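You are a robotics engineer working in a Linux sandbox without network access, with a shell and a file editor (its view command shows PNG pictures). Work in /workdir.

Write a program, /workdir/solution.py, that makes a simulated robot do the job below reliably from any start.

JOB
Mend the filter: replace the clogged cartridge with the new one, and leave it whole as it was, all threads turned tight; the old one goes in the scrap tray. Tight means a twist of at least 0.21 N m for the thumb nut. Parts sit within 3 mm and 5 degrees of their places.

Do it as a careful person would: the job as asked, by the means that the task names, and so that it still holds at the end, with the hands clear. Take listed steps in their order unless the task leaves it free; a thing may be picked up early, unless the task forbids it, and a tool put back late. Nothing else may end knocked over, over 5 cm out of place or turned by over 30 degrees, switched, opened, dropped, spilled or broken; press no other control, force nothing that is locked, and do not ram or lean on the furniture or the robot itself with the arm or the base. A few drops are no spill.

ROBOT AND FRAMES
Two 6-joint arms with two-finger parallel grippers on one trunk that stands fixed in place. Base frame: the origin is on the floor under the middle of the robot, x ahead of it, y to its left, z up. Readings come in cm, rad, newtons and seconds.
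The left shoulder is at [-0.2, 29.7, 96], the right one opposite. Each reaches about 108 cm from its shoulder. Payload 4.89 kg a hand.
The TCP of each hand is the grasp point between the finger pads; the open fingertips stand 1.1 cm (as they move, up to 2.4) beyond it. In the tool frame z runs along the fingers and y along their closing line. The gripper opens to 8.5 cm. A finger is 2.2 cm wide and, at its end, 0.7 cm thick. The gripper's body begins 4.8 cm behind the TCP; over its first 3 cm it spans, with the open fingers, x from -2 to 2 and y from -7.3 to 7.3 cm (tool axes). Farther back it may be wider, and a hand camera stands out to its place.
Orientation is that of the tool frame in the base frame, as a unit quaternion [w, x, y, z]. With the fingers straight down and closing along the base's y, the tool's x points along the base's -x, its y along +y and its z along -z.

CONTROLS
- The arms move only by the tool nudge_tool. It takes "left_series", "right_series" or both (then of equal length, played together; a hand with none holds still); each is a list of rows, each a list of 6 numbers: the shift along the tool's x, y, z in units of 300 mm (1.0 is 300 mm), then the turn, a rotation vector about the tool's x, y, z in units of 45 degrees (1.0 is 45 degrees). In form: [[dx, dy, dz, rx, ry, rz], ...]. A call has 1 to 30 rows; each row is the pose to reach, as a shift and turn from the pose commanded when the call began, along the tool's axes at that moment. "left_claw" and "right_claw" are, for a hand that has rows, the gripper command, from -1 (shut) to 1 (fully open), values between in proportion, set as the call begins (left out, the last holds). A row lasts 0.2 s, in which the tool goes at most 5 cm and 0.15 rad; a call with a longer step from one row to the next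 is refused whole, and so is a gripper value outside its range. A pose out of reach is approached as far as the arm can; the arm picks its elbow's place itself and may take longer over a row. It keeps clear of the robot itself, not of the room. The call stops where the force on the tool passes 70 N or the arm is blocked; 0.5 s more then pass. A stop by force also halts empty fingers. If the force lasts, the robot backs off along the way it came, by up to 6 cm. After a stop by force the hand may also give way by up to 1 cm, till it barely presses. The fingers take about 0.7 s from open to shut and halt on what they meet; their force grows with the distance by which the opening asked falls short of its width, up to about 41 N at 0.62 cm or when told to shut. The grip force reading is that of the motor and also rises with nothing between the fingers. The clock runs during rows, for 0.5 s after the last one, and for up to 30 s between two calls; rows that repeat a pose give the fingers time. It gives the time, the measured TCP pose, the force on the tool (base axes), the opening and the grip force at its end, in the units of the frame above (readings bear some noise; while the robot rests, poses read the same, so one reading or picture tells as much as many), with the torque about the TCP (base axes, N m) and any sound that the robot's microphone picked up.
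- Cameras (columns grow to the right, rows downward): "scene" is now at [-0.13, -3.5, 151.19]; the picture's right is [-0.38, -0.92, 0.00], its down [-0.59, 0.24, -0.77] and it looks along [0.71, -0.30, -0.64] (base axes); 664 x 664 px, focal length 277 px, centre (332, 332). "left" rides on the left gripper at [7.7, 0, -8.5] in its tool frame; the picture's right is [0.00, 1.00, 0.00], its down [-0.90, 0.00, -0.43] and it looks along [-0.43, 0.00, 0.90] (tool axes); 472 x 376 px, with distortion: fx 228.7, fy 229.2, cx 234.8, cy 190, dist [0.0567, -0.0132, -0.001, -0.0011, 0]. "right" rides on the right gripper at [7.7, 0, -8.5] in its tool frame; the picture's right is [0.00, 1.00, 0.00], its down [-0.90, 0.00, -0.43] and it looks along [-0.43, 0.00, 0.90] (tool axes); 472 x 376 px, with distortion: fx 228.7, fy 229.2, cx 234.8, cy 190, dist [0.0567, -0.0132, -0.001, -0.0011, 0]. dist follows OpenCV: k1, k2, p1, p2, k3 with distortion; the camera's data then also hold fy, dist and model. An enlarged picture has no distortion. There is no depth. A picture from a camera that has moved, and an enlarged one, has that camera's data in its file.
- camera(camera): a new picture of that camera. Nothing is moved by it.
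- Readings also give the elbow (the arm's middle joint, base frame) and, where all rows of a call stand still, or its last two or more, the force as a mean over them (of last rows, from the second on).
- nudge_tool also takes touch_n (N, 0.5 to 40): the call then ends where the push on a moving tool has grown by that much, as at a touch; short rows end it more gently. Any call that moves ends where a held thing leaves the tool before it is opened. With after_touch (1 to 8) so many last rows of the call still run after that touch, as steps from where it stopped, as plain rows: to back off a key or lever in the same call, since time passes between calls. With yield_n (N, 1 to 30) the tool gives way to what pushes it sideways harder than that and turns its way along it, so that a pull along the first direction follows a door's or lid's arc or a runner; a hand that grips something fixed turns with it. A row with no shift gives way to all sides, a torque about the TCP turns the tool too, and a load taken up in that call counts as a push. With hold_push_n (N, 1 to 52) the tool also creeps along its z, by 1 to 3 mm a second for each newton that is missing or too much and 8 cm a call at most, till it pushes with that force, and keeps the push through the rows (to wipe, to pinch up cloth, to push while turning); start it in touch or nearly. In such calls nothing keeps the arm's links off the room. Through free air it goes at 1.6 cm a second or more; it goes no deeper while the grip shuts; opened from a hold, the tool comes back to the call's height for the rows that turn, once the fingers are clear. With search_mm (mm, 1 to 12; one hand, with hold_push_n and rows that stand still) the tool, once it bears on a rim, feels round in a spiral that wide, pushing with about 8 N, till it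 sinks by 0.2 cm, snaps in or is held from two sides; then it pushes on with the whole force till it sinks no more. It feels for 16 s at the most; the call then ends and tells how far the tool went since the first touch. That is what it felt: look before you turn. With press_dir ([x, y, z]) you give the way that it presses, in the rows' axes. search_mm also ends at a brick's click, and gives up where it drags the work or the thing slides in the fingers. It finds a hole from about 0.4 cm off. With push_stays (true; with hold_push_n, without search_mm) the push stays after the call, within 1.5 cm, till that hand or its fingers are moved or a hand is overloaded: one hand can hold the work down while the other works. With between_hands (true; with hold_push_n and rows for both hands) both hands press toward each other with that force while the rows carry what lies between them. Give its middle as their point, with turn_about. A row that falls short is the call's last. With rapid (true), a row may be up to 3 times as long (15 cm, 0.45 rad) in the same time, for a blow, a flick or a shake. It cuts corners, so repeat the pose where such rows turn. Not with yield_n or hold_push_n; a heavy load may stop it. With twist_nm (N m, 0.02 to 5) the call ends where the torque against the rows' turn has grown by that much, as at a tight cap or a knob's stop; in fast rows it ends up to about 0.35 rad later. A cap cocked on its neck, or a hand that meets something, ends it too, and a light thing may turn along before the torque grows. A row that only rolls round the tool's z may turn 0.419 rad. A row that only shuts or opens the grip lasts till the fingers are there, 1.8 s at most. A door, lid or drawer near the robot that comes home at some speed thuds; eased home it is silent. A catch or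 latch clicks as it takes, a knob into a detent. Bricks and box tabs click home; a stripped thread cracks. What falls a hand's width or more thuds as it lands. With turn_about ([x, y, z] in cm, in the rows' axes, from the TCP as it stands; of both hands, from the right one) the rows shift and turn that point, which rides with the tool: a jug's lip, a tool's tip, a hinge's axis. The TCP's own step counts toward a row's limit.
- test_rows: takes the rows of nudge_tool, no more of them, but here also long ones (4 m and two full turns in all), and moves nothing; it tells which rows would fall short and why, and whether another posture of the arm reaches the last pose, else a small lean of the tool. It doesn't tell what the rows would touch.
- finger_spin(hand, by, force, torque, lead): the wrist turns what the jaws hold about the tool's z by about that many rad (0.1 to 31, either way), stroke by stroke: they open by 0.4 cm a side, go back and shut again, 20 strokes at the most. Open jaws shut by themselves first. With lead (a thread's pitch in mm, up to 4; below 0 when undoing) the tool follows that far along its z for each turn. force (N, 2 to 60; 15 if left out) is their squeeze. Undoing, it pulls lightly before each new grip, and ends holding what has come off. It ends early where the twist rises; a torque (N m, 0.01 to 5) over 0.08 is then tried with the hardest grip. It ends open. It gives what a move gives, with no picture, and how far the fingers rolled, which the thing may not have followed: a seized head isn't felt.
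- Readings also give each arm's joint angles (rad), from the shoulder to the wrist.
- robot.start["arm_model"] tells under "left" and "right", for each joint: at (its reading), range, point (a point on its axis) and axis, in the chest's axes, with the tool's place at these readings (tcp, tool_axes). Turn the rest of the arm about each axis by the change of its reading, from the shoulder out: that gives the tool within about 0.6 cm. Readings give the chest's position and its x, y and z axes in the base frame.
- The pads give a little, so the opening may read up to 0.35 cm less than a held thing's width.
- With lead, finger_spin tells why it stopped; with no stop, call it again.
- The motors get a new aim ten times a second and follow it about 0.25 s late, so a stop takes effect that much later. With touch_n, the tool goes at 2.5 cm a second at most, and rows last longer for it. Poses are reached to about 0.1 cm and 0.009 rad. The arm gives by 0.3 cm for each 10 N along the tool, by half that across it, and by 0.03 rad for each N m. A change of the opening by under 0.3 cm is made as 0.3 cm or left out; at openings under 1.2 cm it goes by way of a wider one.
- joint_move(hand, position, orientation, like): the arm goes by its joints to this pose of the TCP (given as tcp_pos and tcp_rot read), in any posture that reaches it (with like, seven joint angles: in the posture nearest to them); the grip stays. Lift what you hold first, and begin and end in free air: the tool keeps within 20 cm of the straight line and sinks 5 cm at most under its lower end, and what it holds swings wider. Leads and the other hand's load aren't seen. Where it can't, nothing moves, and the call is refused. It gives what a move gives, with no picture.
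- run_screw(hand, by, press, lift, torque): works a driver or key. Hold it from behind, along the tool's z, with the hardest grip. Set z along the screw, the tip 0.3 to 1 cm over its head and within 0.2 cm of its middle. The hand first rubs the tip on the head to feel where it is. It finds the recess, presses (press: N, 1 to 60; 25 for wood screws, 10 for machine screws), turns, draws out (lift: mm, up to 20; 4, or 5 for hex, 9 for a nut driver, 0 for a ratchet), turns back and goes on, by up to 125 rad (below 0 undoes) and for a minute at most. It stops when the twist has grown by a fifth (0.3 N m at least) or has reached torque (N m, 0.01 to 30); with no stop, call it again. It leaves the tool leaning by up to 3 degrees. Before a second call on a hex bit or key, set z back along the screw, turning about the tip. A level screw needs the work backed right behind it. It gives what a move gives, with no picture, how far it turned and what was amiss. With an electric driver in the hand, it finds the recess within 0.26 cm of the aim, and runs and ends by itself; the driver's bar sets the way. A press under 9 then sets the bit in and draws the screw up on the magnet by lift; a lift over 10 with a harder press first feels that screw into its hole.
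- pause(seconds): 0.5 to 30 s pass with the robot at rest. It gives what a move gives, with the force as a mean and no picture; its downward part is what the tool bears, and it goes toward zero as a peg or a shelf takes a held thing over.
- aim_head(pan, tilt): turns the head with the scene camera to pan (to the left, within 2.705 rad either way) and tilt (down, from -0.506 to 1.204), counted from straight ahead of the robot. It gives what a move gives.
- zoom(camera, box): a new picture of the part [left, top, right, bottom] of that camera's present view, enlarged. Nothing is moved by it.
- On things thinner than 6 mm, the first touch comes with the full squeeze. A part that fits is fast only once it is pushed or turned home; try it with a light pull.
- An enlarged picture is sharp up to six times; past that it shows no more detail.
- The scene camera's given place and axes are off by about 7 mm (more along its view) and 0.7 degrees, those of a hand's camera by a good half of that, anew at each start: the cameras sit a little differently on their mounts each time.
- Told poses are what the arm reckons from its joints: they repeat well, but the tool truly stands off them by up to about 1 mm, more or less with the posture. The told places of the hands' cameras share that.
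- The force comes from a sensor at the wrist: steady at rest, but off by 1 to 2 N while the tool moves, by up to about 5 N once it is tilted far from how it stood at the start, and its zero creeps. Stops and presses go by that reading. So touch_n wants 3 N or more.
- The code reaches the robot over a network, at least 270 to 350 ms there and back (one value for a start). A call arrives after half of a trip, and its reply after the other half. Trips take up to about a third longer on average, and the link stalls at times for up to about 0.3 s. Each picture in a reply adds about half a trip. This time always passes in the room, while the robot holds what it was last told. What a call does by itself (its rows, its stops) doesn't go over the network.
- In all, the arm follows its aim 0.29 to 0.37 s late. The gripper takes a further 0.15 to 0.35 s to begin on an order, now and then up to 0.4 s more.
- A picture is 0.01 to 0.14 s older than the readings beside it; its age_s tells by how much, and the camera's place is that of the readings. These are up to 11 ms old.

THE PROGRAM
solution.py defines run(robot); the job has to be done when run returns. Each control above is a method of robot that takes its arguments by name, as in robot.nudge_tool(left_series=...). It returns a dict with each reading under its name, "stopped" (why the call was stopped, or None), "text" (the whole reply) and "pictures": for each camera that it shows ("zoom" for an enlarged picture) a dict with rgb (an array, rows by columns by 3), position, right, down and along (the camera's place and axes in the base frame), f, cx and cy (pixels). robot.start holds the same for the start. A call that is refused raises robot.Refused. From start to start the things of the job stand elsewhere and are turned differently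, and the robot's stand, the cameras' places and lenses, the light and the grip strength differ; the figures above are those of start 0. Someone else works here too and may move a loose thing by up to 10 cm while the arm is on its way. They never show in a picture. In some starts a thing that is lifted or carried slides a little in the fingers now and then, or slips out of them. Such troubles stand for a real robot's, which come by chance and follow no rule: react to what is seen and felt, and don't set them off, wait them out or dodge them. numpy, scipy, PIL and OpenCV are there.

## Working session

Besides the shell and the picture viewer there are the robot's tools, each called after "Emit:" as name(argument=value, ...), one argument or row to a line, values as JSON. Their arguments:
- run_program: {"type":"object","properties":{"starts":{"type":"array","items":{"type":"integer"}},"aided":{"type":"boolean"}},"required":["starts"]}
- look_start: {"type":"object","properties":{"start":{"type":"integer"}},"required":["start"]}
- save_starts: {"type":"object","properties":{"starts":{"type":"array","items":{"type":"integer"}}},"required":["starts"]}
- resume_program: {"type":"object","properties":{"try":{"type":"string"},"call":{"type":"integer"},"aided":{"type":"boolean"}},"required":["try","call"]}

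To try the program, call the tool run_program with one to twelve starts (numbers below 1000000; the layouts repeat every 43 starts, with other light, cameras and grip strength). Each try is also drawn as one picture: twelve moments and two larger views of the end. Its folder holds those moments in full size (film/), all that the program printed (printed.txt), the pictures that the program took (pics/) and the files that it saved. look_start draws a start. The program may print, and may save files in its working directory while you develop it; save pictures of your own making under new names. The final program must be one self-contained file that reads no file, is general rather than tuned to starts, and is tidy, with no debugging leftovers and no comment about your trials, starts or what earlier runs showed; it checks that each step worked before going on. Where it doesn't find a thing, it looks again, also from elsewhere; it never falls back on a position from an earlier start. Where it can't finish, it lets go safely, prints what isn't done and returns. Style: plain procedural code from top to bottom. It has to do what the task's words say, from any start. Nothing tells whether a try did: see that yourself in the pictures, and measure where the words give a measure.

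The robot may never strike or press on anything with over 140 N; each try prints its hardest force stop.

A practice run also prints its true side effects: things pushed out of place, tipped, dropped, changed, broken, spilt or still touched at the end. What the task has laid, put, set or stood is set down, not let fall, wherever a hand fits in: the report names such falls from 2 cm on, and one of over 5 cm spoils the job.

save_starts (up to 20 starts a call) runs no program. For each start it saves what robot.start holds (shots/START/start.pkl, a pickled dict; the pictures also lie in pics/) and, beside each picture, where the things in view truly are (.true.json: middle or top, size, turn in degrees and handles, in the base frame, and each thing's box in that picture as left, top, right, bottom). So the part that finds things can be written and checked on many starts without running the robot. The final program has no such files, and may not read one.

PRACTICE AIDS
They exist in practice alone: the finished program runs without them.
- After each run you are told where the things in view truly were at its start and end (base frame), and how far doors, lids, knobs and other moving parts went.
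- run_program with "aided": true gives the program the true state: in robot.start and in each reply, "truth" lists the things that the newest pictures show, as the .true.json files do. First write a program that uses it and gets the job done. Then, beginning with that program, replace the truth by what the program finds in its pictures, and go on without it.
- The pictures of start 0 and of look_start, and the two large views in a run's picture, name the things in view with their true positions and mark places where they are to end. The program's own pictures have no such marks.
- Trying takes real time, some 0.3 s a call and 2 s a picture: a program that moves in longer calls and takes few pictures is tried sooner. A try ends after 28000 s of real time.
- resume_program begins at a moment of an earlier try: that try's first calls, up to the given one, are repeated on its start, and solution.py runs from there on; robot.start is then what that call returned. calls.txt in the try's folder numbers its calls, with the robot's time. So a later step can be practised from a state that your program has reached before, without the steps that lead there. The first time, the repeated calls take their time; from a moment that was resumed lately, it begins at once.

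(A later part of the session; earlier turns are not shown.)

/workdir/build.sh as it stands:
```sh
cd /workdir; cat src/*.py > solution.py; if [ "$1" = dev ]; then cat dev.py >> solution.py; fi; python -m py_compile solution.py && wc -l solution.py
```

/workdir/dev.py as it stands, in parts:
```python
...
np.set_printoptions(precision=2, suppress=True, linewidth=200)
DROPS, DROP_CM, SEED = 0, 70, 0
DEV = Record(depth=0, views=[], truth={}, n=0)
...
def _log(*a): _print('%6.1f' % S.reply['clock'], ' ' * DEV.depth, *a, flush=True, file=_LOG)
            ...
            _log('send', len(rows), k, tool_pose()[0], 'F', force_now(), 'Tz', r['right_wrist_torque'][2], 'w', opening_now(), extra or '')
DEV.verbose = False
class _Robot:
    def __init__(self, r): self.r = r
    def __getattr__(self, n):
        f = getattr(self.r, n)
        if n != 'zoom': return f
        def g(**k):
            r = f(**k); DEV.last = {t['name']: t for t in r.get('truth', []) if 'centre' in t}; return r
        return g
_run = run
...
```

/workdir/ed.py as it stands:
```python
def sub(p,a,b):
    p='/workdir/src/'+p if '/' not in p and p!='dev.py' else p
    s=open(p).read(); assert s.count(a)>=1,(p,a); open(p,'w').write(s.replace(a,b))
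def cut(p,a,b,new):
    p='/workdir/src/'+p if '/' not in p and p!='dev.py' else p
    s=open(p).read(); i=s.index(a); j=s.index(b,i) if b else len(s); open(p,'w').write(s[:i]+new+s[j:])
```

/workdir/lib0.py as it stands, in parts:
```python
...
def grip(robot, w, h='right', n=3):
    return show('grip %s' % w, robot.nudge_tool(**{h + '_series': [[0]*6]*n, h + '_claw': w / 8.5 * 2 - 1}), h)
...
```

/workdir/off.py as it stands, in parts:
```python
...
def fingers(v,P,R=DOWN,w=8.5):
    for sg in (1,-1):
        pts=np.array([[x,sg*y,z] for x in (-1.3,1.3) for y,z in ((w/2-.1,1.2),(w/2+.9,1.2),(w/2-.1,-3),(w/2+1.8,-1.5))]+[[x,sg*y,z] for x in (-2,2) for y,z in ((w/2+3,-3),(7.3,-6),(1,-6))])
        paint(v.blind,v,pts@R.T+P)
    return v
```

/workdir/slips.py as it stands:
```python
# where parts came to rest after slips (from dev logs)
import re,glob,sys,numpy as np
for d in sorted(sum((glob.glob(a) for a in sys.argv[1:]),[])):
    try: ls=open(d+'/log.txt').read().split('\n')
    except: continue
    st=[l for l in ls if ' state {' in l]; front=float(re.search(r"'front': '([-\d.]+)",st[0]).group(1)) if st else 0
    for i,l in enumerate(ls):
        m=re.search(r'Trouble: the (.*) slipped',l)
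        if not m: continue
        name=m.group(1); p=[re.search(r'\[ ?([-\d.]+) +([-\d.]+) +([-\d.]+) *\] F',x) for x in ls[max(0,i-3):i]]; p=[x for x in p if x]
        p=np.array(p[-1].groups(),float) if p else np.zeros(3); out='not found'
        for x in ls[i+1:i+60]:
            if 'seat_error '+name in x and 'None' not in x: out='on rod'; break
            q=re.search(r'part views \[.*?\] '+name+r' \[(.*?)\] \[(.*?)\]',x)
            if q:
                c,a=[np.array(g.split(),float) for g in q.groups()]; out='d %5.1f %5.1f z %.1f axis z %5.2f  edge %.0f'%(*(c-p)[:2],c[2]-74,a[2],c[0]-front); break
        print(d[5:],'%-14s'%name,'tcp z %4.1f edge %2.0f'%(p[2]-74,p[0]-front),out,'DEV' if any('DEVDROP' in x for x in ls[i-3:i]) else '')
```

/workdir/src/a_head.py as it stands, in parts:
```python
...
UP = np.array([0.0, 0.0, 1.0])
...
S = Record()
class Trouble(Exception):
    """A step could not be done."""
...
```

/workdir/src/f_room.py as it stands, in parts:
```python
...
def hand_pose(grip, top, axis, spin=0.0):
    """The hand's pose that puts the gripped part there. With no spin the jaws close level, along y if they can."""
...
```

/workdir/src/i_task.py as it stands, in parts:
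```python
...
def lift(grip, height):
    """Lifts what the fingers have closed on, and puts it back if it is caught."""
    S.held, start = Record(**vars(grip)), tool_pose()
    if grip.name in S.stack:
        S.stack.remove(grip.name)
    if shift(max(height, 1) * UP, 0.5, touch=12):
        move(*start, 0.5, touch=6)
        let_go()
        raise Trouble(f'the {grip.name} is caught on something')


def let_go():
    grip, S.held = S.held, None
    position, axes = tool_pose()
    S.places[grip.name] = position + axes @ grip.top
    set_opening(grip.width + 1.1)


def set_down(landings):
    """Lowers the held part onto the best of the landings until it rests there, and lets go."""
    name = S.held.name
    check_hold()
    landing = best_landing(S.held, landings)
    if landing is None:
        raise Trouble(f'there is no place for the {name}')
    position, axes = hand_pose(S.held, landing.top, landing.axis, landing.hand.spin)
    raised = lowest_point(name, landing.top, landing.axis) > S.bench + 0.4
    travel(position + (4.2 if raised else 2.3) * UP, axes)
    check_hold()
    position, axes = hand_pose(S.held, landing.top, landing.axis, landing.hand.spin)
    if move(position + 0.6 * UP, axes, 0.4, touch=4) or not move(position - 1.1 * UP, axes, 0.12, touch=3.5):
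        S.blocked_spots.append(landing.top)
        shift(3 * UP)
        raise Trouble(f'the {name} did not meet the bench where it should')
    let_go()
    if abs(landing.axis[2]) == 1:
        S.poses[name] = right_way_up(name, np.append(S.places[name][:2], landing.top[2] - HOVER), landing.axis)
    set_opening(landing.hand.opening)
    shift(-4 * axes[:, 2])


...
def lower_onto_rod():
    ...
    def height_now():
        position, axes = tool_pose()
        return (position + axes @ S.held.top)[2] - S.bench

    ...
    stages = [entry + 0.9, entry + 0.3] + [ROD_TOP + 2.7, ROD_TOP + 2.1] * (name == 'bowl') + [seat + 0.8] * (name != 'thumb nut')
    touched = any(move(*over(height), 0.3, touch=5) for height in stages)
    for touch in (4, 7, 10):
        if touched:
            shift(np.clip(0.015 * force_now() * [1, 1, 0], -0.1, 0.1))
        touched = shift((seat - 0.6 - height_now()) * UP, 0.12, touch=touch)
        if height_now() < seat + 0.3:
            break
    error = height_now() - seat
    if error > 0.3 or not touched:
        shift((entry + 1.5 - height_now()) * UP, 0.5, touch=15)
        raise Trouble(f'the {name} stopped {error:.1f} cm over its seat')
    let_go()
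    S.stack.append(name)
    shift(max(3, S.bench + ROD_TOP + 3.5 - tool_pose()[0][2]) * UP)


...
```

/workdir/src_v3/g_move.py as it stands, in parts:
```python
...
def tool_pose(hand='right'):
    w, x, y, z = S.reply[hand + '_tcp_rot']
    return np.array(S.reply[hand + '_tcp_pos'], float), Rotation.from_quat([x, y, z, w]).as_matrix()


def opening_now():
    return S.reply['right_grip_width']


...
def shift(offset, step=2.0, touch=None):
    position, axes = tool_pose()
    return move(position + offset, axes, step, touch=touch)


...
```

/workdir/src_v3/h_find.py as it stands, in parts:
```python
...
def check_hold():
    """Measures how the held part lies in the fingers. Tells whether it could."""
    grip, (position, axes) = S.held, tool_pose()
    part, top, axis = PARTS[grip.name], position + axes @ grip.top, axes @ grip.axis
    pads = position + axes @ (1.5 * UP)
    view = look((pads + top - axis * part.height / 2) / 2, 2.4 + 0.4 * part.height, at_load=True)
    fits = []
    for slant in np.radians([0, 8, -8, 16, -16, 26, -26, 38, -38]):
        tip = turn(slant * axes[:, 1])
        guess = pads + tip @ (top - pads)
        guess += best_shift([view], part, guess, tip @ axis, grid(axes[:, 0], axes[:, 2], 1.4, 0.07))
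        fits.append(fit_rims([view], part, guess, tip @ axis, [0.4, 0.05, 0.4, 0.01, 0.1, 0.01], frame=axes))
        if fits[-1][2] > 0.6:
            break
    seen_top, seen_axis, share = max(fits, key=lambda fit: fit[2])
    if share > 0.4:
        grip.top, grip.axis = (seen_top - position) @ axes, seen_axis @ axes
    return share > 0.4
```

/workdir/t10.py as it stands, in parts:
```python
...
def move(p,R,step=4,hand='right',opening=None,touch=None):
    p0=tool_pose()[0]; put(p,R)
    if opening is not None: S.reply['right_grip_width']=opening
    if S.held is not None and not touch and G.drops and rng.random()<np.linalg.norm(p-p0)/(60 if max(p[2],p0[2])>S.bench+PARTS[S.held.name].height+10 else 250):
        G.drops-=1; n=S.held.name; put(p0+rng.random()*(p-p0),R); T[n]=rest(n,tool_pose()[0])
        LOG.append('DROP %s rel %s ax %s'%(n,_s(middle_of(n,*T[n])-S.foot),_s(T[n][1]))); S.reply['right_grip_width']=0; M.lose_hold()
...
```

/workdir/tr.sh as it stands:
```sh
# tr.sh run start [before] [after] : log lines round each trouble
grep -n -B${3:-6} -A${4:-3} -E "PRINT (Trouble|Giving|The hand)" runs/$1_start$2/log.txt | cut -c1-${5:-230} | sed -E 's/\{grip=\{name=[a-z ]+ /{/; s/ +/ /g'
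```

```bash
cd /workdir && sh tr.sh 029 126 7 14 220 | grep -vE "carry|> |= " | head -50; python slips.py 'runs/029_*'
```

```text
24- 177.6 hold view16 thumb nut [-0.12 -0.01 0.99] d [-0.12 -0.01 0.09] tilt [ 1.68 -0.01] d1.7 share 0.90 w 3.17 [ 87.48 -20.94 91.91] true [87.5, -21.0, 92.0] tilt 0
28: 190.2 PRINT Trouble: the thumb nut slipped out of the fingers; trying again.
30- 195.1 send 9 {'touch_n': 15} [ 88.26 -36.69 82.79] F [-0.25 0.08 -0.33] Tz -0.01 w 2.89 
34- 205.6 part views [18, 19, 20] thumb nut [ 91.53 -28.57 75.6 ] [ 1. -0.09 0.02] [0.73 0.73 0.52 0.52 0.27] true [91.5, -28.6, 75.6] tilt 90
41- 219.9 send 10 {'touch_n': 6} [ 91.43 -29.74 77.62] F [ 0.02 -0.44 0.39] Tz 0.02 w 4.08 
42- 221.6 send 4 {'touch_n': 6} [ 91.38 -29.36 77.01] F [ 0.84 -2.09 2.65] Tz 0.08 w 4.03 
--
46- 227.8 hold view22 thumb nut [ 0. -0.9 1.5] d [0. 0. 0.] tilt [ 0. -57.3] d0.0 share 0.39 w 1.79 [ 91.56 -28.48 77.97] true [91.5, -28.6, 78.2] tilt 90
48- 235.7 hold view23 thumb nut [-0.74 -0.88 2.4 ] d [-0.74 0.02 0.9 ] tilt [ 0.1 -57.3] d0.1 share 0.73 w 1.79 [ 89.31 -37.2 77.02] true [89.3, -36.8, 78.4] tilt 91
49- 238.0 send 4 {'touch_n': 4} [ 89.22 -36.71 78.95] F [-0.08 -0.4 -0.88] Tz 0.02 w 1.79 
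50- 242.4 send 17 {'touch_n': 3.5} [ 89.26 -36.6 77.23] F [ 0.13 0.03 -0.68] Tz 0.02 w 1.79 
52: 244.1 PRINT Trouble: the thumb nut did not meet the bench where it should; trying again.
57- 244.1 hold view24 thumb nut [-0.91 -0.87 2.56] d [-0.18 0.01 0.16] tilt [ 0.1 -57.3] d0.0 share 0.74 w 1.79 [ 89.28 -36.82 77.48] true [89.2, -36.3, 79.0] tilt 91
61- 251.8 hold view25 thumb nut [-0.89 -0.85 2.56] d [ 0.02 0.03 -0.01] tilt [ 0.21 -57.3 ] d0.1 share 0.71 w 1.79 [ 89.32 -62.68 78.07] true [89.5, -61.8, 79.4] tilt 91
62- 254.8 send 7 {'touch_n': 4} [ 89.5 -61.88 78.94] F [ 0.22 0.18 -0.38] Tz 0.02 w 1.79 
63- 259.1 send 17 {'touch_n': 3.5} [ 89.43 -61.77 77.32] F [ 0.01 0.53 -0.06] Tz 0.02 w 1.79 
65: 260.9 PRINT Trouble: the thumb nut did not meet the bench where it should; trying again.
70- 260.9 hold view26 thumb nut [-0.4 -0.86 1.77] d [ 0.49 -0.02 -0.79] tilt [ 0.2 -57.3] d0.0 share 0.78 w 1.79 [ 89.36 -62.19 78.49] true [89.4, -61.8, 79.0] tilt 90
72- 263.8 hold view27 thumb nut [-0.71 -0.86 2.5 ] d [-0.31 0. 0.73] tilt [ 0.26 -57.3 ] d0.1 share 0.65 w 1.79 [ 87.18 -72.05 77.37] true [87.4, -71.4, 78.6] tilt 91
73- 266.4 send 5 {'touch_n': 4} [ 87.46 -71.04 78.87] F [-0.19 0.19 -0.4 ] Tz 0.02 w 1.79 
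74- 270.8 send 17 {'touch_n': 3.5} [ 87.48 -71. 77.22] F [-0.36 0.07 -0.33] Tz 0.02 w 1.79 
76: 272.7 PRINT Trouble: the thumb nut did not meet the bench where it should; trying again.
81- 272.7 hold view28 thumb nut [-0.62 -0.85 1.97] d [ 0.09 0.01 -0.53] tilt [ 0.3 -57.29] d0.0 share 0.62 w 1.79 [ 87.32 -71.59 78.29] true [87.5, -71.0, 79.0] tilt 90
83- 277.4 hold view29 thumb nut [-0.66 -0.87 2.25] d [-0.04 -0.02 0.29] tilt [ 0.32 -57.29] d0.0 share 0.61 w 1.79 [ 96.08 -41.73 77.65] true [96.1, -41.1, 78.7] tilt 91
84- 280.1 send 6 {'touch_n': 4} [ 96.24 -41.12 78.67] F [ 0.03 0.47 -0.47] Tz 0.01 w 1.79 
85- 284.5 send 17 {'touch_n': 3.5} [ 96.27 -41.07 76.99] F [-0.04 0.43 -0.07] Tz 0.02 w 1.79 
87: 286.2 PRINT Trouble: the thumb nut did not meet the bench where it should; trying again.
92- 286.2 hold view30 thumb nut [-0.68 -0.88 2.26] d [-0.02 -0.01 0. ] tilt [ 0.4 -57.29] d0.1 share 0.62 w 1.79 [ 96.23 -41.72 77.71] true [96.2, -41.0, 78.8] tilt 90
94- 289.8 hold view31 thumb nut [-0.83 -0.88 2.55] d [-0.16 -0. 0.3 ] tilt [ 0.32 -57.29] d0.1 share 0.62 w 1.79 [ 81.31 -42.74 77.76] true [81.3, -42.2, 79.3] tilt 91
95- 292.6 send 6 {'touch_n': 4} [ 81.29 -42.53 79.09] F [ 0.1 0.19 -0.34] Tz 0.02 w 1.79 
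96- 296.9 send 17 {'touch_n': 3.5} [ 81.23 -42.59 77.42] F [ 0.3 0.16 -0.59] Tz 0.03 w 1.79 
98: 298.7 PRINT Trouble: the thumb nut did not meet the bench where it should; trying again.
103- 298.7 hold view32 thumb nut [-0.82 -0.87 2.52] d [ 0.01 0.02 -0.04] tilt [ 0.41 -57.29] d0.1 share 0.69 w 1.79 [ 81.23 -42.74 77.77] true [81.2, -42.3, 79.2] tilt 91
107- 308.0 hold view33 thumb nut [-0.57 -0.87 2.07] d [ 0.25 -0. -0.44] tilt [ 0.5 -57.29] d0.1 share 0.66 w 1.79 [85.1 -5.51 78.56] true [84.8, -5.0, 79.4] tilt 90
108- 311.2 send 8 {'touch_n': 4} [85.09 -5.17 78.49] F [-0.12 0.38 -0.33] Tz 0.01 w 1.79 
109- 315.4 send 17 {'touch_n': 3.5} [84.98 -5.22 76.81] F [-0.45 0.46 1.52] Tz 0.01 w 1.79 ['stopped in row 17 the force on the tool changed by as much a']
--
121- 345.8 send 9 {'touch_n': 6} [84.3 -9.36 77.39] F [ 0.74 -0.18 2.15] Tz 0.08 w 5.43 
122- 347.6 send 4 {'touch_n': 6} [84.71 -9.21 76.73] F [ 0.9 -0.24 2.15] Tz 0.09 w 5.43 
124- 351.9 send 8 {'touch_n': 12} [84.68 -9.22 79.17] F [ 0.57 -0.18 1.77] Tz 0.05 w 0.0 ['stopped in row 8 the held thing left the tool; the commanded']
125: 351.9 PRINT Trouble: the thumb nut slipped out of the fingers; trying again.
127- 356.5 send 9 {'touch_n': 15} [ 82.65 -10.1 81.87] F [ 0.56 -0.11 1.69] Tz 0.06 w 1.2 
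133- 370.5 part views [42, 43, 44] thumb nut [84.87 -9.72 74.92] [-0.01 -0. -1. ] [0.72 0.71 0.66 0.65 0.65] true [84.8, -9.7, 74.9] tilt 180
029_start126 thumb nut      tcp z -74.0 edge -76 d  91.5 -28.6 z 1.6 axis z  0.02  edge 16 
029_start126 thumb nut      tcp z  5.2 edge  9 d   0.2  -0.5 z 0.9 axis z -1.00  edge 9 
029_start128 old cartridge  tcp z 20.9 edge 11 d  -0.3  -6.1 z 7.3 axis z  1.00  edge 11 
029_start128 new cartridge  tcp z  9.7 edge 17 d   0.1  -0.0 z 3.4 axis z  1.00  edge 17 
```

```bash
cd /workdir && sed -n '25,29p;110,124p;134,175p' runs/029_start126/log.txt | grep -vE "carry|= look|= search|> (look|search|locate|transfer|stand|set_down)|plan_transfer" | cut -c1-215 | sed -E 's/\{grip=\{name=[a-z ]+ /{/; s/ +/ /g'; python dv.py runs/029_start126 v/a.png 21 22 23 37 38 39
```

```text
 190.2 PRINT Trouble: the thumb nut slipped out of the fingers; trying again.
 190.2 > back_off
 321.5 > find_tray
 324.7 = fit_box brass [90.12 9.67 1.54] 0.1s
 335.2 part views [36, 37, 38] thumb nut [86.48 -8.33 75.6 ] [-0.91 -0.42 -0.01] [0.72 0.72 0.46 0.46 0.3 ] true [86.4, -8.3, 75.6] tilt 90
 335.2 > take {top=[0.08 0. 1.44] axis=[ 0.77 0. -0.64] width=3.20 cost=0} spin=0.00 opening=5.40 cost=2.22}
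 345.8 send 9 {'touch_n': 6} [84.3 -9.36 77.39] F [ 0.74 -0.18 2.15] Tz 0.08 w 5.43 
 347.6 send 4 {'touch_n': 6} [84.71 -9.21 76.73] F [ 0.9 -0.24 2.15] Tz 0.09 w 5.43 
 349.7 > lift {name=thumb nut top=[0.08 0. 1.44] axis=[ 0.77 0. -0.64] width=3.20 cost=0} 2.50
 351.9 send 8 {'touch_n': 12} [84.68 -9.22 79.17] F [ 0.57 -0.18 1.77] Tz 0.05 w 0.0 ['stopped in row 8 the held thing left the tool; the commanded']
 370.5 > take {top=[-1.39 0. 2.3 ] axis=[-0.87 0. 0.5 ] width=3.20 cost=0} spin=0.26 opening=5.40 cost=3.64}
 386.0 send 10 {'touch_n': 6} [82.83 -9.21 76.81] F [0.03 0.29 3.2 ] Tz -0.02 w 5.41 
 387.8 send 4 {'touch_n': 6} [83.53 -9.43 76.29] F [0.45 0.17 3.14] Tz 0.03 w 5.41 
 391.5 > lift {name=thumb nut top=[-1.39 0. 2.3 ] axis=[-0.87 0. 0.5 ] width=3.20 cost=0} 2.50
 394.0 send 8 {'touch_n': 12} [83.55 -9.42 78.84] F [0.18 0.07 2.13] Tz -0.01 w 3.12 
 394.0 hold view46 thumb nut [-1.51 0.02 2.48] d [-0.12 0.02 0.18] tilt [-49.93 -0.03] d0.6 share 0.83 w 3.12 [84.89 -9.81 77.18] true [84.9, -9.8, 77.3] tilt 180
 406.5 hold view47 thumb nut [-1.47 0. 2.67] d [ 0.03 -0.02 0.18] tilt [-50.59 0. ] d1.4 share 0.85 w 3.07 [ 80.29 -31.82 77.97] true [80.2, -31.8, 78.0] tilt 89
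 409.2 send 6 {'touch_n': 4} [ 78.77 -31.08 78.01] F [0.17 0.34 1.59] Tz 0.0 w 3.07 
 412.4 send 16 {'touch_n': 3.5} [ 78.72 -31.07 77.2 ] F [0.3 0.5 1.9] Tz 0.01 w 3.07 ['stopped in row 11 the force on the tool changed by as much a']
 429.4 part views [49, 50, 51] thumb nut [ 80.26 -31.68 75.59] [ 0.93 -0.38 -0.01] [0.66 0.66 0.46 0.46 0.29] true [80.2, -31.7, 75.5] tilt 90
 429.4 > take {top=[0.09 0. 1.45] axis=[ 0.87 0. -0.5 ] width=3.20 cost=0} spin=0.00 opening=5.40 cost=3.02}
 445.1 send 9 {'touch_n': 6} [ 82.18 -32.57 77.52] F [-1.2 -0.24 -1.14] Tz -0.05 w 5.41 
 446.8 send 4 {'touch_n': 6} [ 81.72 -32.22 76.89] F [-1.31 -0.15 -1.03] Tz -0.05 w 5.41 
 450.6 > lift {name=thumb nut top=[0.09 0. 1.45] axis=[ 0.87 0. -0.5 ] width=3.20 cost=0} 2.50
 453.1 send 8 {'touch_n': 12} [ 81.81 -32.3 79.31] F [-0.93 -0.5 -2.43] Tz -0.06 w 3.07 
 453.1 hold view53 thumb nut [0.05 0. 1.48] d [-0.04 0. 0.03] tilt [49.74 -0.01] d0.2 share 0.90 w 3.07 [ 80.32 -31.7 78.01] true [80.2, -31.7, 78.0] tilt 90
 461.7 hold view54 thumb nut [-0.07 -0.01 1.63] d [-0.12 -0.02 0.15] tilt [49.32 -0.02] d0.8 share 0.88 w 3.07 [85.37 -5.75 77.19] true [85.4, -5.8, 77.2] tilt 1
 464.5 send 6 {'touch_n': 4} [84.08 -5.06 77.5 ] F [0.25 0.25 2.81] Tz -0.01 w 3.07 
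 467.6 send 17 {'touch_n': 3.5} [84.13 -5.03 76.66] F [0.4 0. 3.6] Tz 0.03 w 3.07 ['stopped in row 11 the force on the tool changed by as much a']
```

View /workdir/v/a.png

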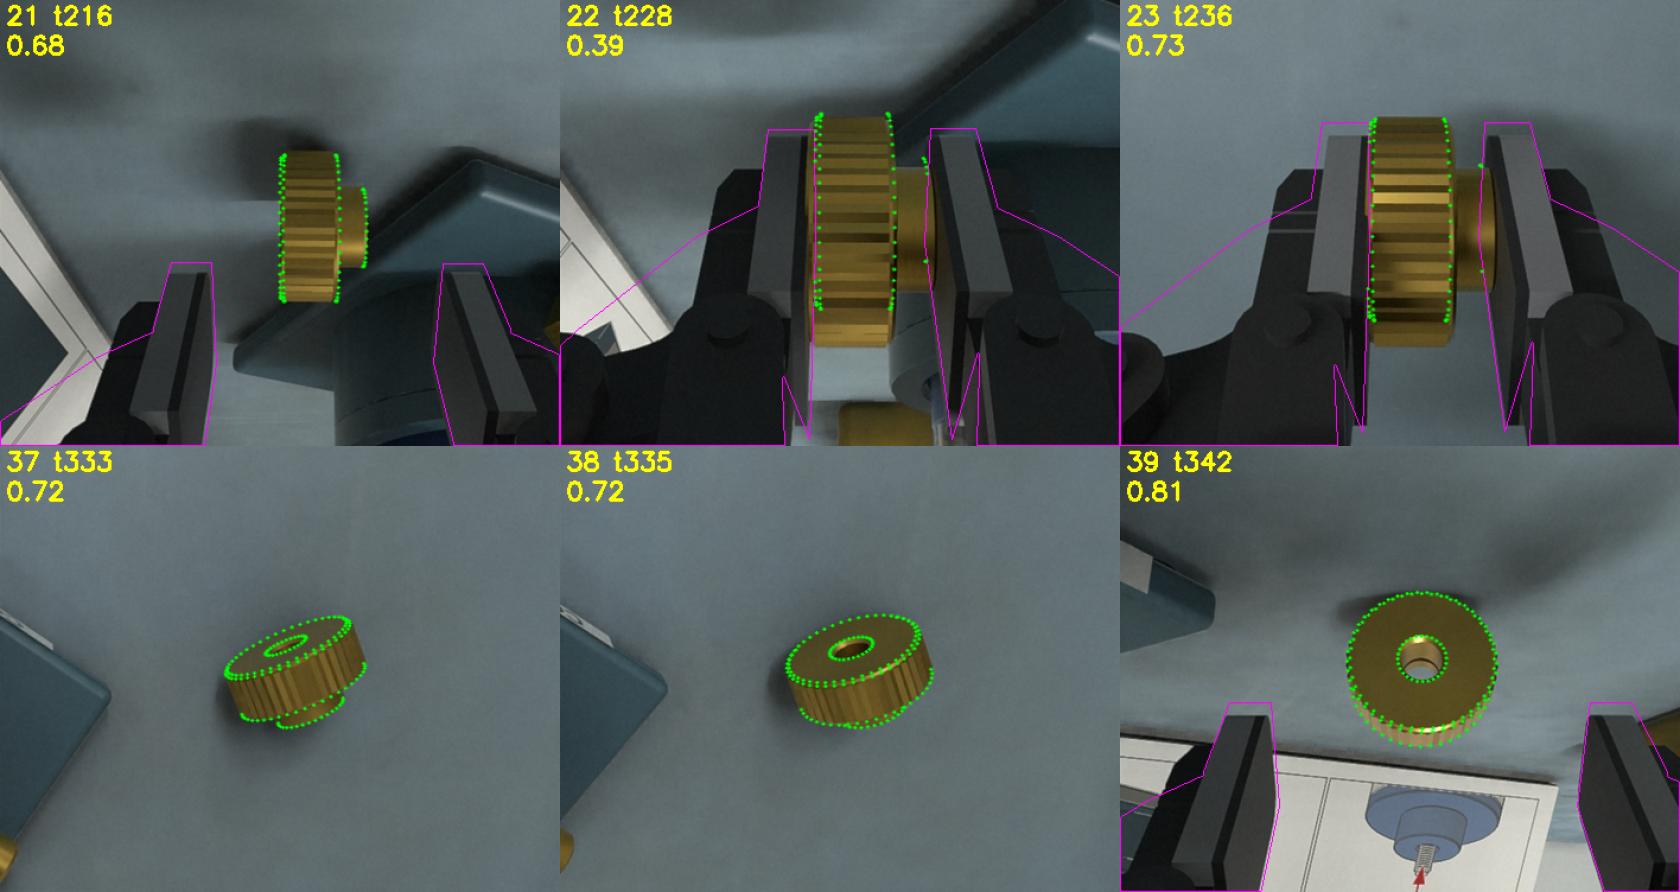

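```bash
cd /workdir && python - <<'E'
from ed import *
sub('h_find.py','''    """Measures how the held part lies in the fingers. Tells whether it could."""
    grip, (position, axes) = S.held, tool_pose()
''','''    """Measures how the held part lies in the fingers. Tells whether it could; a disc seen edge on tells nothing."""
    grip, (position, axes) = S.held, tool_pose()
    if abs(grip.axis[1]) > 0.7 and grip.width < 3:
        return False
''')
cut('i_task.py','''    check_hold()
    position, axes = hand_pose(S.held, landing.top''','''    let_go()
    if abs(landing''','''    measured = check_hold()
    position, axes = hand_pose(S.held, landing.top, landing.axis, landing.hand.spin)
    early = move(position + 0.6 * UP, axes, 0.4, touch=4)
    if measured if early else not any(move(position - depth * UP, axes, 0.12, touch=3.5) for depth in (1.1, 2.6)):
        S.blocked_spots.append(landing.top)
        shift(3 * UP)
        raise Trouble(f'the {name} did not meet the bench where it should')
''')
sub('i_task.py','''    if measured if early else not any(move(position - depth * UP, axes, 0.12, touch=3.5) for depth in (1.1, 2.6)):
''','''    touched = early or any(move(position - depth * UP, axes, 0.12, touch=3.5) for depth in (1.1, 2.6))
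    if early and measured or not touched:
''')
sub('i_task.py','''            break
    error = height_now() - seat
''','''            break
    else:
        check_hold()
    error = height_now() - seat
''')
E
grep -n -A32 "^def set_down" src/i_task.py; grep -h -B1 -A1 "final_twist" runs/029_start*/log.txt | grep -E "= final|send" | cut -c1-120 | head -30
```

```text
68:def set_down(landings):
69-    """Lowers the held part onto the best of the landings until it rests there, and lets go."""
70-    name = S.held.name
71-    check_hold()
72-    landing = best_landing(S.held, landings)
73-    if landing is None:
74-        raise Trouble(f'there is no place for the {name}')
75-    position, axes = hand_pose(S.held, landing.top, landing.axis, landing.hand.spin)
76-    raised = lowest_point(name, landing.top, landing.axis) > S.bench + 0.4
77-    travel(position + (4.2 if raised else 2.3) * UP, axes)
78-    measured = check_hold()
79-    position, axes = hand_pose(S.held, landing.top, landing.axis, landing.hand.spin)
80-    early = move(position + 0.6 * UP, axes, 0.4, touch=4)
81-    touched = early or any(move(position - depth * UP, axes, 0.12, touch=3.5) for depth in (1.1, 2.6))
82-    if early and measured or not touched:
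83-        S.blocked_spots.append(landing.top)
84-        shift(3 * UP)
85-        raise Trouble(f'the {name} did not meet the bench where it should')
86-    let_go()
87-    if abs(landing.axis[2]) == 1:
88-        S.poses[name] = right_way_up(name, np.append(S.places[name][:2], landing.top[2] - HOVER), landing.axis)
89-    set_opening(landing.hand.opening)
90-    shift(-4 * axes[:, 2])
91-
92-
93-def push_out(position, axes, stroke):
94-    """Pushes a part along the bench with the shut fingers."""
95-    set_opening(0)
96-    travel(within_reach(position - 4 * axes[:, 2], axes), axes)
97-    forget_round(position, 15)
98-    approach(position, axes)
99-    shift(stroke, 0.3, touch=8)
100-    move(tool_pose()[0] - 0.5 * unit(stroke) - 4 * axes[:, 2], axes, 0.5, touch=15)
 675.6   send 16 {'twist_nm': 0.12} [ 90.15 -31.35  90.75] F [-0.9  0.4 -0.1] Tz -0.03 w 3.08 ['stopped in row 13 the to
 701.4   = final_twist 0.27 0.0s
 687.3   send 16 {'twist_nm': 0.12} [ 82.22 -27.68  90.74] F [-0.5 -0.5 -0.1] Tz -0.02 w 3.08 ['stopped in row 14 the to
 731.5   = final_twist 0.32 0.1s
 619.1   send 16 {'twist_nm': 0.12} [ 81.74 -10.21  90.73] F [ 0.2 -1.1 -0.2] Tz -0.03 w 3.08 ['stopped in row 13 the to
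 646.0   = final_twist 0.27 0.0s
 623.0   send 16 {'twist_nm': 0.12} [ 90.44 -39.07  90.66] F [-1.   0.1  0.6] Tz -0.14 w 3.08 ['stopped in row 13 the to
 641.7   = final_twist 0.33 0.0s
 867.0   send 16 {'twist_nm': 0.12} [ 87.53 -21.01  90.8 ] F [1.5 0.9 0.2] Tz -0.07 w 3.07 ['stopped in row 15 the torqu
 899.0   = final_twist 0.46 0.0s
 618.1   send 16 {'twist_nm': 0.12} [ 82.34 -31.21  90.9 ] F [ 0.9 -2.  -0.5] Tz -0.01 w 3.09 ['stopped in row 13 the to
 661.0   = final_twist 0.31 0.1s
 774.8   send 16 {'twist_nm': 0.12} [ 81.5  -24.48  90.79] F [-1.4  0.8 -0.3] Tz -0.13 w 3.2 ['stopped in row 12 the tor
 801.5   = final_twist 0.28 0.0s
 624.1   send 16 {'twist_nm': 0.12} [ 79.92 -26.66  90.7 ] F [0.4 0.  0. ] Tz -0.15 w 3.08 ['stopped in row 13 the torqu
 643.5   = final_twist 0.28 0.0s
 624.1   send 16 {'twist_nm': 0.12} [ 81.76 -18.24  90.82] F [0.7 4.1 1. ] Tz -0.03 w 3.12 ['stopped in row 13 the torqu
 650.4   = final_twist 0.29 0.0s
 665.7   send 16 {'twist_nm': 0.12} [ 84.03 -30.4   90.85] F [-0.5 -0.8  0.7] Tz -0.19 w 3.08 ['stopped in row 13 the to
 679.9   = final_twist 0.31 0.0s
 599.6   send 16 {'twist_nm': 0.12} [ 85.7  -26.14  90.7 ] F [-1.4 -0.3  0. ] Tz -0.37 w 3.09 ['stopped in row 13 the to
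 611.2   = final_twist 0.40 0.0s
 596.6   send 16 {'twist_nm': 0.12} [ 83.41 -18.22  90.83] F [-0.4 -0.4  0.8] Tz -0.03 w 3.13 ['stopped in row 13 the to
 622.1   = final_twist 0.30 0.0s
```

```bash
cd /workdir && python - <<'E'
from ed import *
s=open('dev.py').read()
s=s.replace("DROPS, DROP_CM, SEED = 0, 70, 0","DROPS, DROP_CM, SEED = 3, 70, 0")
s=s.replace("DEV.verbose = False","""DEV.verbose = False
DEV.twist = None
_roll_hand = roll_hand
def roll_hand(angle, sink=0.0, **k):
    r = _roll_hand(angle, sink, **k)
    if angle == 0.04 or 'twist_nm' in k:
        t = {x['name']: x.get('yaw') for x in S.reply.get('truth', []) if 'centre' in x}
        _log('TW', angle, S.reply['right_wrist_torque'][2], S.reply['right_joint angles'][6], t.get('thumb nut'), t.get('filter base'), opening_now())
    return r""")
open('dev.py','w').write(s)
E
sh build.sh dev
```

```text
1783 solution.py
```

Emit:
run_program(
  starts=[134,135,136,137,138,139,140,141,142,143],
  aided=true,
)

```text
start 134: the program ran to its end; ended at 839 s after 399 calls; force stops 0; side effects: none; picture: runs/030_start134/film.png
truly, at the start (base frame, cm): filter base middle [82.6, -16.4, 81.7], turned -126.0 degrees; new cartridge middle [82.4, -44.4, 78.5], turned -107.0 degrees; filter bowl middle [82.6, -16.4, 83.0], turned -126.0 degrees; thumb nut middle [82.6, -16.4, 89.0], turned -126.0 degrees; clogged cartridge middle [82.6, -16.4, 81.3], turned -126.0 degrees; scrap tray top [82.8, 11.1, 74.4], turned -116.0 degrees; cartridge board middle [79.1, -48.7, 75.0], turned -97.0 degrees
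truly, at the end (base frame, cm): filter base middle [82.6, -16.4, 81.7], turned -126.0 degrees; new cartridge middle [82.7, -16.4, 81.3], turned -107.0 degrees; filter bowl middle [82.7, -16.3, 83.0], turned -91.0 degrees; thumb nut middle [82.6, -16.4, 89.0], turned -97.0 degrees; clogged cartridge middle [83.1, 11.0, 77.7], turned -111.0 degrees; scrap tray top [82.8, 11.1, 74.4], turned -116.0 degrees; cartridge board middle [79.1, -48.7, 75.0], turned -97.0 degrees; spares carton middle [107.8, -17.8, 118.5], turned -94.0 degrees
Trouble: the thumb nut slipped out of the fingers; trying again.
Trouble: the bowl slipped out of the fingers; trying again.
Trouble: the bowl slipped out of the fingers; trying again.
The thumb nut is tight at 0.28 N m.
The filter is mended.

start 135: the program ran to its end; ended at 1167 s after 540 calls; force stops 0; side effects: none; picture: runs/030_start135/film.png
truly, at the start (base frame, cm): filter base middle [71.8, -13.3, 81.7], turned -57.0 degrees; new cartridge middle [79.6, -52.8, 76.3], turned -92.0 degrees; filter bowl middle [71.8, -13.3, 83.0], turned -57.0 degrees; thumb nut middle [71.8, -13.3, 89.0], turned -57.0 degrees; clogged cartridge middle [71.8, -13.3, 81.3], turned -57.0 degrees; scrap tray top [73.1, 9.8, 74.4], turned -86.0 degrees; spares carton middle [97.8, -17.8, 118.5], turned -94.0 degrees; scrap tray middle [73.1, 9.8, 75.7], turned -86.0 degrees; cartridge board middle [68.9, -49.4, 75.0], turned -94.0 degrees
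truly, at the end (base frame, cm): filter base middle [71.8, -13.4, 81.7], turned -57.0 degrees; new cartridge middle [71.8, -13.3, 81.3], turned 75.0 degrees; filter bowl middle [71.8, -13.3, 83.0], turned -130.0 degrees; thumb nut middle [71.8, -13.4, 89.0], turned -89.0 degrees; clogged cartridge middle [73.2, 9.8, 77.7], turned -43.0 degrees; scrap tray top [73.1, 9.8, 74.4], turned -86.0 degrees; cartridge board middle [68.9, -49.4, 75.0], turned -94.0 degrees; spares carton middle [97.8, -17.8, 118.5], turned -94.0 degrees
Trouble: the thumb nut slipped out of the fingers; trying again.
Trouble: the thumb nut slipped out of the fingers; trying again.
Trouble: the bowl slipped out of the fingers; trying again.
Trouble: the bowl was not found; trying again.
Trouble: the bowl was not found; trying again.
Trouble: the bowl was not found; trying again.
The thumb nut is tight at 0.27 N m.
The filter is mended.

start 136: the program ran to its end; ended at 633 s after 340 calls; force stops 0; side effects: cf bowl on the floor; picture: runs/030_start136/film.png
truly, at the start (base frame, cm): filter base middle [86.5, -15.7, 81.7], turned -72.0 degrees; new cartridge middle [79.0, -50.8, 76.3], turned -95.0 degrees; filter bowl middle [86.5, -15.7, 83.0], turned -72.0 degrees; thumb nut middle [86.5, -15.7, 89.0], turned -72.0 degrees; clogged cartridge middle [86.5, -15.7, 81.3], turned -72.0 degrees; scrap tray top [91.5, 11.2, 74.4], turned -103.0 degrees
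truly, at the end (base frame, cm): filter base middle [86.5, -15.7, 81.7], turned -72.0 degrees; new cartridge middle [88.5, -41.8, 77.3], turned -135.0 degrees; seal ring middle [86.5, -15.7, 85.3], turned -72.0 degrees; filter bowl middle [55.1, -38.0, 3.2], turned 51.0 degrees; thumb nut middle [85.7, -21.1, 76.7], turned 140.0 degrees; clogged cartridge middle [86.5, -15.7, 81.3], turned -72.0 degrees; scrap tray top [91.5, 11.2, 74.4], turned -103.0 degrees; spares carton middle [112.8, -22.8, 118.5], turned -94.0 degrees
Trouble: the thumb nut slipped out of the fingers; trying again.
Trouble: the bowl slipped out of the fingers; trying again.
Trouble: the bowl was not found; trying again.
Trouble: the bowl was not found; trying again.
Trouble: the bowl was not found; trying again.
Trouble: the bowl was not found; trying again.
Trouble: the bowl was not found; trying again.
Trouble: the bowl was not found; trying again.
Trouble: the bowl was not found; trying again.
Giving up: the bowl was not found. Not done: take off the thumb nut; take off the bowl; take off the seal ring; put the old cartridge in the tray; fit the new cartridge; fit the seal ring; fit the bowl; fit and tighten the thumb nut; see that the old cartridge is still in the tray.

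start 137: the program ran to its end; ended at 746 s after 351 calls; force stops 0; side effects: none; picture: runs/030_start137/film.png
truly, at the start (base frame, cm): filter base middle [77.9, -27.3, 81.7], turned -142.0 degrees; new cartridge middle [68.1, -44.0, 76.3], turned 109.0 degrees; seal ring middle [77.9, -27.3, 85.3], turned -142.0 degrees; filter bowl middle [77.9, -27.3, 83.0], turned -142.0 degrees; thumb nut middle [77.9, -27.3, 89.0], turned -142.0 degrees; clogged cartridge middle [77.9, -27.3, 81.3], turned -142.0 degrees; scrap tray top [79.3, 16.6, 74.4], turned -71.0 degrees; scrap tray middle [79.3, 16.6, 75.7], turned -71.0 degrees
truly, at the end (base frame, cm): filter base middle [77.9, -27.4, 81.7], turned -142.0 degrees; new cartridge middle [77.8, -27.4, 81.3], turned 107.0 degrees; seal ring middle [77.8, -27.4, 85.3], turned -106.0 degrees; filter bowl middle [77.8, -27.4, 83.0], turned -135.0 degrees; thumb nut middle [77.9, -27.4, 89.0], turned 109.0 degrees; clogged cartridge middle [79.4, 16.6, 77.7], turned -111.0 degrees; scrap tray top [79.3, 16.6, 74.4], turned -71.0 degrees; cartridge board middle [79.0, -43.3, 75.0], turned -81.0 degrees
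Trouble: the new cartridge slipped out of the fingers; trying again.
Trouble: the bowl slipped out of the fingers; trying again.
Trouble: the seal ring slipped out of the fingers; trying again.
Trouble: the new cartridge slipped out of the fingers; trying again.
The thumb nut is tight at 0.34 N m.
The filter is mended.

start 138: the program ran to its end; ended at 1211 s after 718 calls; force stops 0; side effects: cf new on the floor; picture: runs/030_start138/film.png
truly, at the start (base frame, cm): filter base middle [77.1, -17.7, 81.7], turned -63.0 degrees; new cartridge middle [87.7, -42.4, 76.3], turned -26.0 degrees; seal ring middle [77.1, -17.7, 85.3], turned -63.0 degrees; filter bowl middle [77.1, -17.7, 83.0], turned -63.0 degrees; thumb nut middle [77.1, -17.7, 89.0], turned -63.0 degrees; clogged cartridge middle [77.1, -17.7, 81.3], turned -63.0 degrees; scrap tray top [83.5, 14.5, 74.4], turned -82.0 degrees; scrap tray middle [83.5, 14.5, 75.7], turned -82.0 degrees
truly, at the end (base frame, cm): filter base middle [77.1, -17.7, 81.7], turned -63.0 degrees; new cartridge middle [37.8, -37.1, 3.3], turned -61.0 degrees; seal ring middle [82.5, -8.9, 74.7], turned -63.0 degrees; filter bowl middle [81.4, -30.1, 79.0], turned -75.0 degrees; thumb nut middle [78.5, -1.9, 74.9], turned 45.0 degrees; clogged cartridge middle [83.7, 14.5, 77.7], turned -48.0 degrees; scrap tray top [83.5, 14.5, 74.4], turned -82.0 degrees; spares carton middle [102.8, -17.8, 118.5], turned -94.0 degrees
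Trouble: the thumb nut slipped out of the fingers; trying again.
Trouble: the new cartridge slipped out of the fingers; trying again.
Trouble: the new cartridge was not found; trying again.
Trouble: the new cartridge was not found; trying again.
Trouble: the new cartridge was not found; trying again.
Trouble: the new cartridge was not found; trying again.
Trouble: the new cartridge was not found; trying again.
Trouble: the new cartridge was not found; trying again.
Trouble: the new cartridge was not found; trying again.
Trouble: the new cartridge was not found; trying again.
Giving up: the new cartridge was not found. Not done: fit the new cartridge; fit the seal ring; fit the bowl; fit and tighten the thumb nut; see that the old cartridge is still in the tray.

start 139: the program ran to its end; ended at 628 s after 342 calls; force stops 0; side effects: cf bowl on the floor; picture: runs/030_start139/film.png
truly, at the start (base frame, cm): filter base middle [83.1, -18.2, 81.7], turned -124.0 degrees; new cartridge middle [84.3, -49.2, 78.5], turned 57.0 degrees; filter bowl middle [83.1, -18.2, 83.0], turned -124.0 degrees; thumb nut middle [83.1, -18.2, 89.0], turned -124.0 degrees; clogged cartridge middle [83.1, -18.2, 81.3], turned -124.0 degrees; scrap tray top [83.2, 16.0, 74.4], turned -92.0 degrees; scrap tray middle [83.2, 16.0, 75.7], turned -92.0 degrees; cartridge board middle [80.6, -52.1, 75.0], turned -71.0 degrees
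truly, at the end (base frame, cm): filter base middle [83.1, -18.2, 81.7], turned -124.0 degrees; new cartridge middle [84.7, -51.1, 78.5], turned 51.0 degrees; seal ring middle [83.1, -18.1, 85.3], turned -125.0 degrees; filter bowl middle [27.9, 3.2, 3.1], turned -157.0 degrees; thumb nut middle [83.4, -2.9, 74.9], turned 164.0 degrees; clogged cartridge middle [83.1, -18.1, 81.3], turned -125.0 degrees; scrap tray top [83.2, 16.0, 74.4], turned -92.0 degrees; cartridge board middle [80.6, -52.1, 75.0], turned -71.0 degrees; spares carton middle [107.8, -17.8, 118.5], turned -94.0 degrees
Trouble: the bowl slipped out of the fingers; trying again.
Trouble: the bowl was not found; trying again.
Trouble: the bowl was not found; trying again.
Trouble: the bowl was not found; trying again.
Trouble: the bowl was not found; trying again.
Trouble: the bowl was not found; trying again.
Trouble: the bowl was not found; trying again.
Trouble: the bowl was not found; trying again.
Trouble: the bowl was not found; trying again.
Giving up: the bowl was not found. Not done: take off the bowl; take off the seal ring; put the old cartridge in the tray; fit the new cartridge; fit the seal ring; fit the bowl; fit and tighten the thumb nut; see that the old cartridge is still in the tray.

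start 140: the program ran to its end; ended at 945 s after 439 calls; force stops 0; side effects: none; picture: runs/030_start140/film.png
truly, at the start (base frame, cm): filter base middle [77.6, -26.5, 81.7], turned -99.0 degrees; new cartridge middle [79.2, -46.8, 76.3], turned 173.0 degrees; filter bowl middle [77.6, -26.5, 83.0], turned -99.0 degrees; thumb nut middle [77.6, -26.5, 89.0], turned -99.0 degrees; clogged cartridge middle [77.6, -26.5, 81.3], turned -99.0 degrees; scrap tray top [82.2, 1.5, 74.4], turned -74.0 degrees; cartridge board middle [79.8, -57.7, 75.0], turned -88.0 degrees
truly, at the end (base frame, cm): filter base middle [77.5, -26.5, 81.7], turned -99.0 degrees; new cartridge middle [77.5, -26.5, 81.3], turned 45.0 degrees; filter bowl middle [77.5, -26.5, 83.0], turned -105.0 degrees; thumb nut middle [77.5, -26.5, 89.0], turned -92.0 degrees; clogged cartridge middle [82.3, 2.1, 77.7], turned -45.0 degrees; scrap tray top [82.0, 2.0, 74.4], turned -72.0 degrees; cartridge board middle [79.8, -57.7, 75.0], turned -88.0 degrees; spares carton middle [102.8, -27.8, 118.5], turned -94.0 degrees
Trouble: the thumb nut slipped out of the fingers; trying again.
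Trouble: the old cartridge slipped out of the fingers; trying again.
Trouble: the new cartridge slipped out of the fingers; trying again.
The thumb nut is tight at 0.34 N m.
The filter is mended.

start 141: the program ran to its end; ended at 743 s after 336 calls; force stops 0; side effects: none; picture: runs/030_start141/film.png
truly, at the start (base frame, cm): filter base middle [82.6, -12.4, 81.7], turned -132.0 degrees; new cartridge middle [84.9, -48.6, 78.5], turned -70.0 degrees; seal ring middle [82.6, -12.4, 85.3], turned -132.0 degrees; filter bowl middle [82.6, -12.4, 83.0], turned -132.0 degrees; thumb nut middle [82.6, -12.4, 89.0], turned -132.0 degrees; clogged cartridge middle [82.6, -12.4, 81.3], turned -132.0 degrees; scrap tray top [91.0, 14.5, 74.4], turned -73.0 degrees; scrap tray middle [91.0, 14.5, 75.7], turned -73.0 degrees
truly, at the end (base frame, cm): filter base middle [82.6, -12.4, 81.7], turned -132.0 degrees; new cartridge middle [82.6, -12.5, 81.3], turned -55.0 degrees; seal ring middle [82.5, -12.5, 85.3], turned -162.0 degrees; filter bowl middle [82.5, -12.5, 83.0], turned 107.0 degrees; thumb nut middle [82.6, -12.4, 89.0], turned -95.0 degrees; clogged cartridge middle [91.3, 14.5, 77.7], turned -117.0 degrees; scrap tray top [91.0, 14.5, 74.4], turned -73.0 degrees; cartridge board middle [82.3, -45.5, 75.0], turned -88.0 degrees; spares carton middle [107.8, -17.8, 118.5], turned -94.0 degrees
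Trouble: the thumb nut slipped out of the fingers; trying again.
Trouble: the bowl slipped out of the fingers; trying again.
Trouble: the seal ring slipped out of the fingers; trying again.
The thumb nut is tight at 0.40 N m.
The filter is mended.

start 142: the program ran to its end; ended at 605 s after 340 calls; force stops 0; side effects: cf bowl on the floor; picture: runs/030_start142/film.png
truly, at the start (base frame, cm): filter base middle [83.7, -28.1, 81.7], turned -80.0 degrees; new cartridge middle [86.3, -50.0, 77.8], turned 30.0 degrees; filter bowl middle [83.7, -28.1, 83.0], turned -80.0 degrees; thumb nut middle [83.7, -28.1, 89.0], turned -80.0 degrees; clogged cartridge middle [83.7, -28.1, 81.3], turned -80.0 degrees; scrap tray top [86.1, 0.3, 74.4], turned -74.0 degrees
truly, at the end (base frame, cm): filter base middle [83.7, -28.1, 81.7], turned -80.0 degrees; new cartridge middle [86.1, -50.0, 77.8], turned 30.0 degrees; seal ring middle [83.7, -28.1, 85.3], turned -80.0 degrees; filter bowl middle [25.5, -62.0, 3.2], turned 141.0 degrees; thumb nut middle [86.3, -14.0, 74.9], turned -147.0 degrees; clogged cartridge middle [83.7, -28.1, 81.3], turned -80.0 degrees; scrap tray top [86.1, 0.3, 74.4], turned -74.0 degrees; cartridge board middle [81.7, -58.6, 75.0], turned -81.0 degrees; spares carton middle [107.8, -27.8, 118.5], turned -94.0 degrees
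Trouble: the bowl slipped out of the fingers; trying again.
Trouble: the bowl was not found; trying again.
Trouble: the bowl was not found; trying again.
Trouble: the bowl was not found; trying again.
Trouble: the bowl was not found; trying again.
Trouble: the bowl was not found; trying again.
Trouble: the bowl was not found; trying again.
Trouble: the bowl was not found; trying again.
Trouble: the bowl was not found; trying again.
Giving up: the bowl was not found. Not done: take off the bowl; take off the seal ring; put the old cartridge in the tray; fit the new cartridge; fit the seal ring; fit the bowl; fit and tighten the thumb nut; see that the old cartridge is still in the tray.

start 143: the program ran to its end; ended at 810 s after 374 calls; force stops 0; side effects: none; picture: runs/030_start143/film.png
truly, at the start (base frame, cm): filter base middle [81.9, -20.9, 81.7], turned -66.0 degrees; new cartridge middle [74.9, -55.6, 76.3], turned -49.0 degrees; filter bowl middle [81.9, -20.9, 83.0], turned -66.0 degrees; thumb nut middle [81.9, -20.9, 89.0], turned -66.0 degrees; clogged cartridge middle [81.9, -20.9, 81.3], turned -66.0 degrees; scrap tray top [83.3, 9.1, 74.4], turned -85.0 degrees; cartridge board middle [85.7, -47.4, 75.0], turned -101.0 degrees
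truly, at the end (base frame, cm): filter base middle [81.9, -20.9, 81.7], turned -66.0 degrees; new cartridge middle [81.9, -20.9, 81.3], turned -109.0 degrees; filter bowl middle [81.9, -20.8, 83.0], turned -70.0 degrees; thumb nut middle [81.9, -20.9, 89.0], turned 171.0 degrees; clogged cartridge middle [83.6, 9.2, 77.7], turned -72.0 degrees; scrap tray top [83.3, 9.2, 74.4], turned -85.0 degrees; cartridge board middle [85.7, -47.4, 75.0], turned -101.0 degrees
Trouble: the bowl slipped out of the fingers; trying again.
Trouble: the old cartridge slipped out of the fingers; trying again.
Trouble: the new cartridge slipped out of the fingers; trying again.
Trouble: the thumb nut is no longer where it was; trying again.
The thumb nut is tight at 0.38 N m.
The filter is mended.
```

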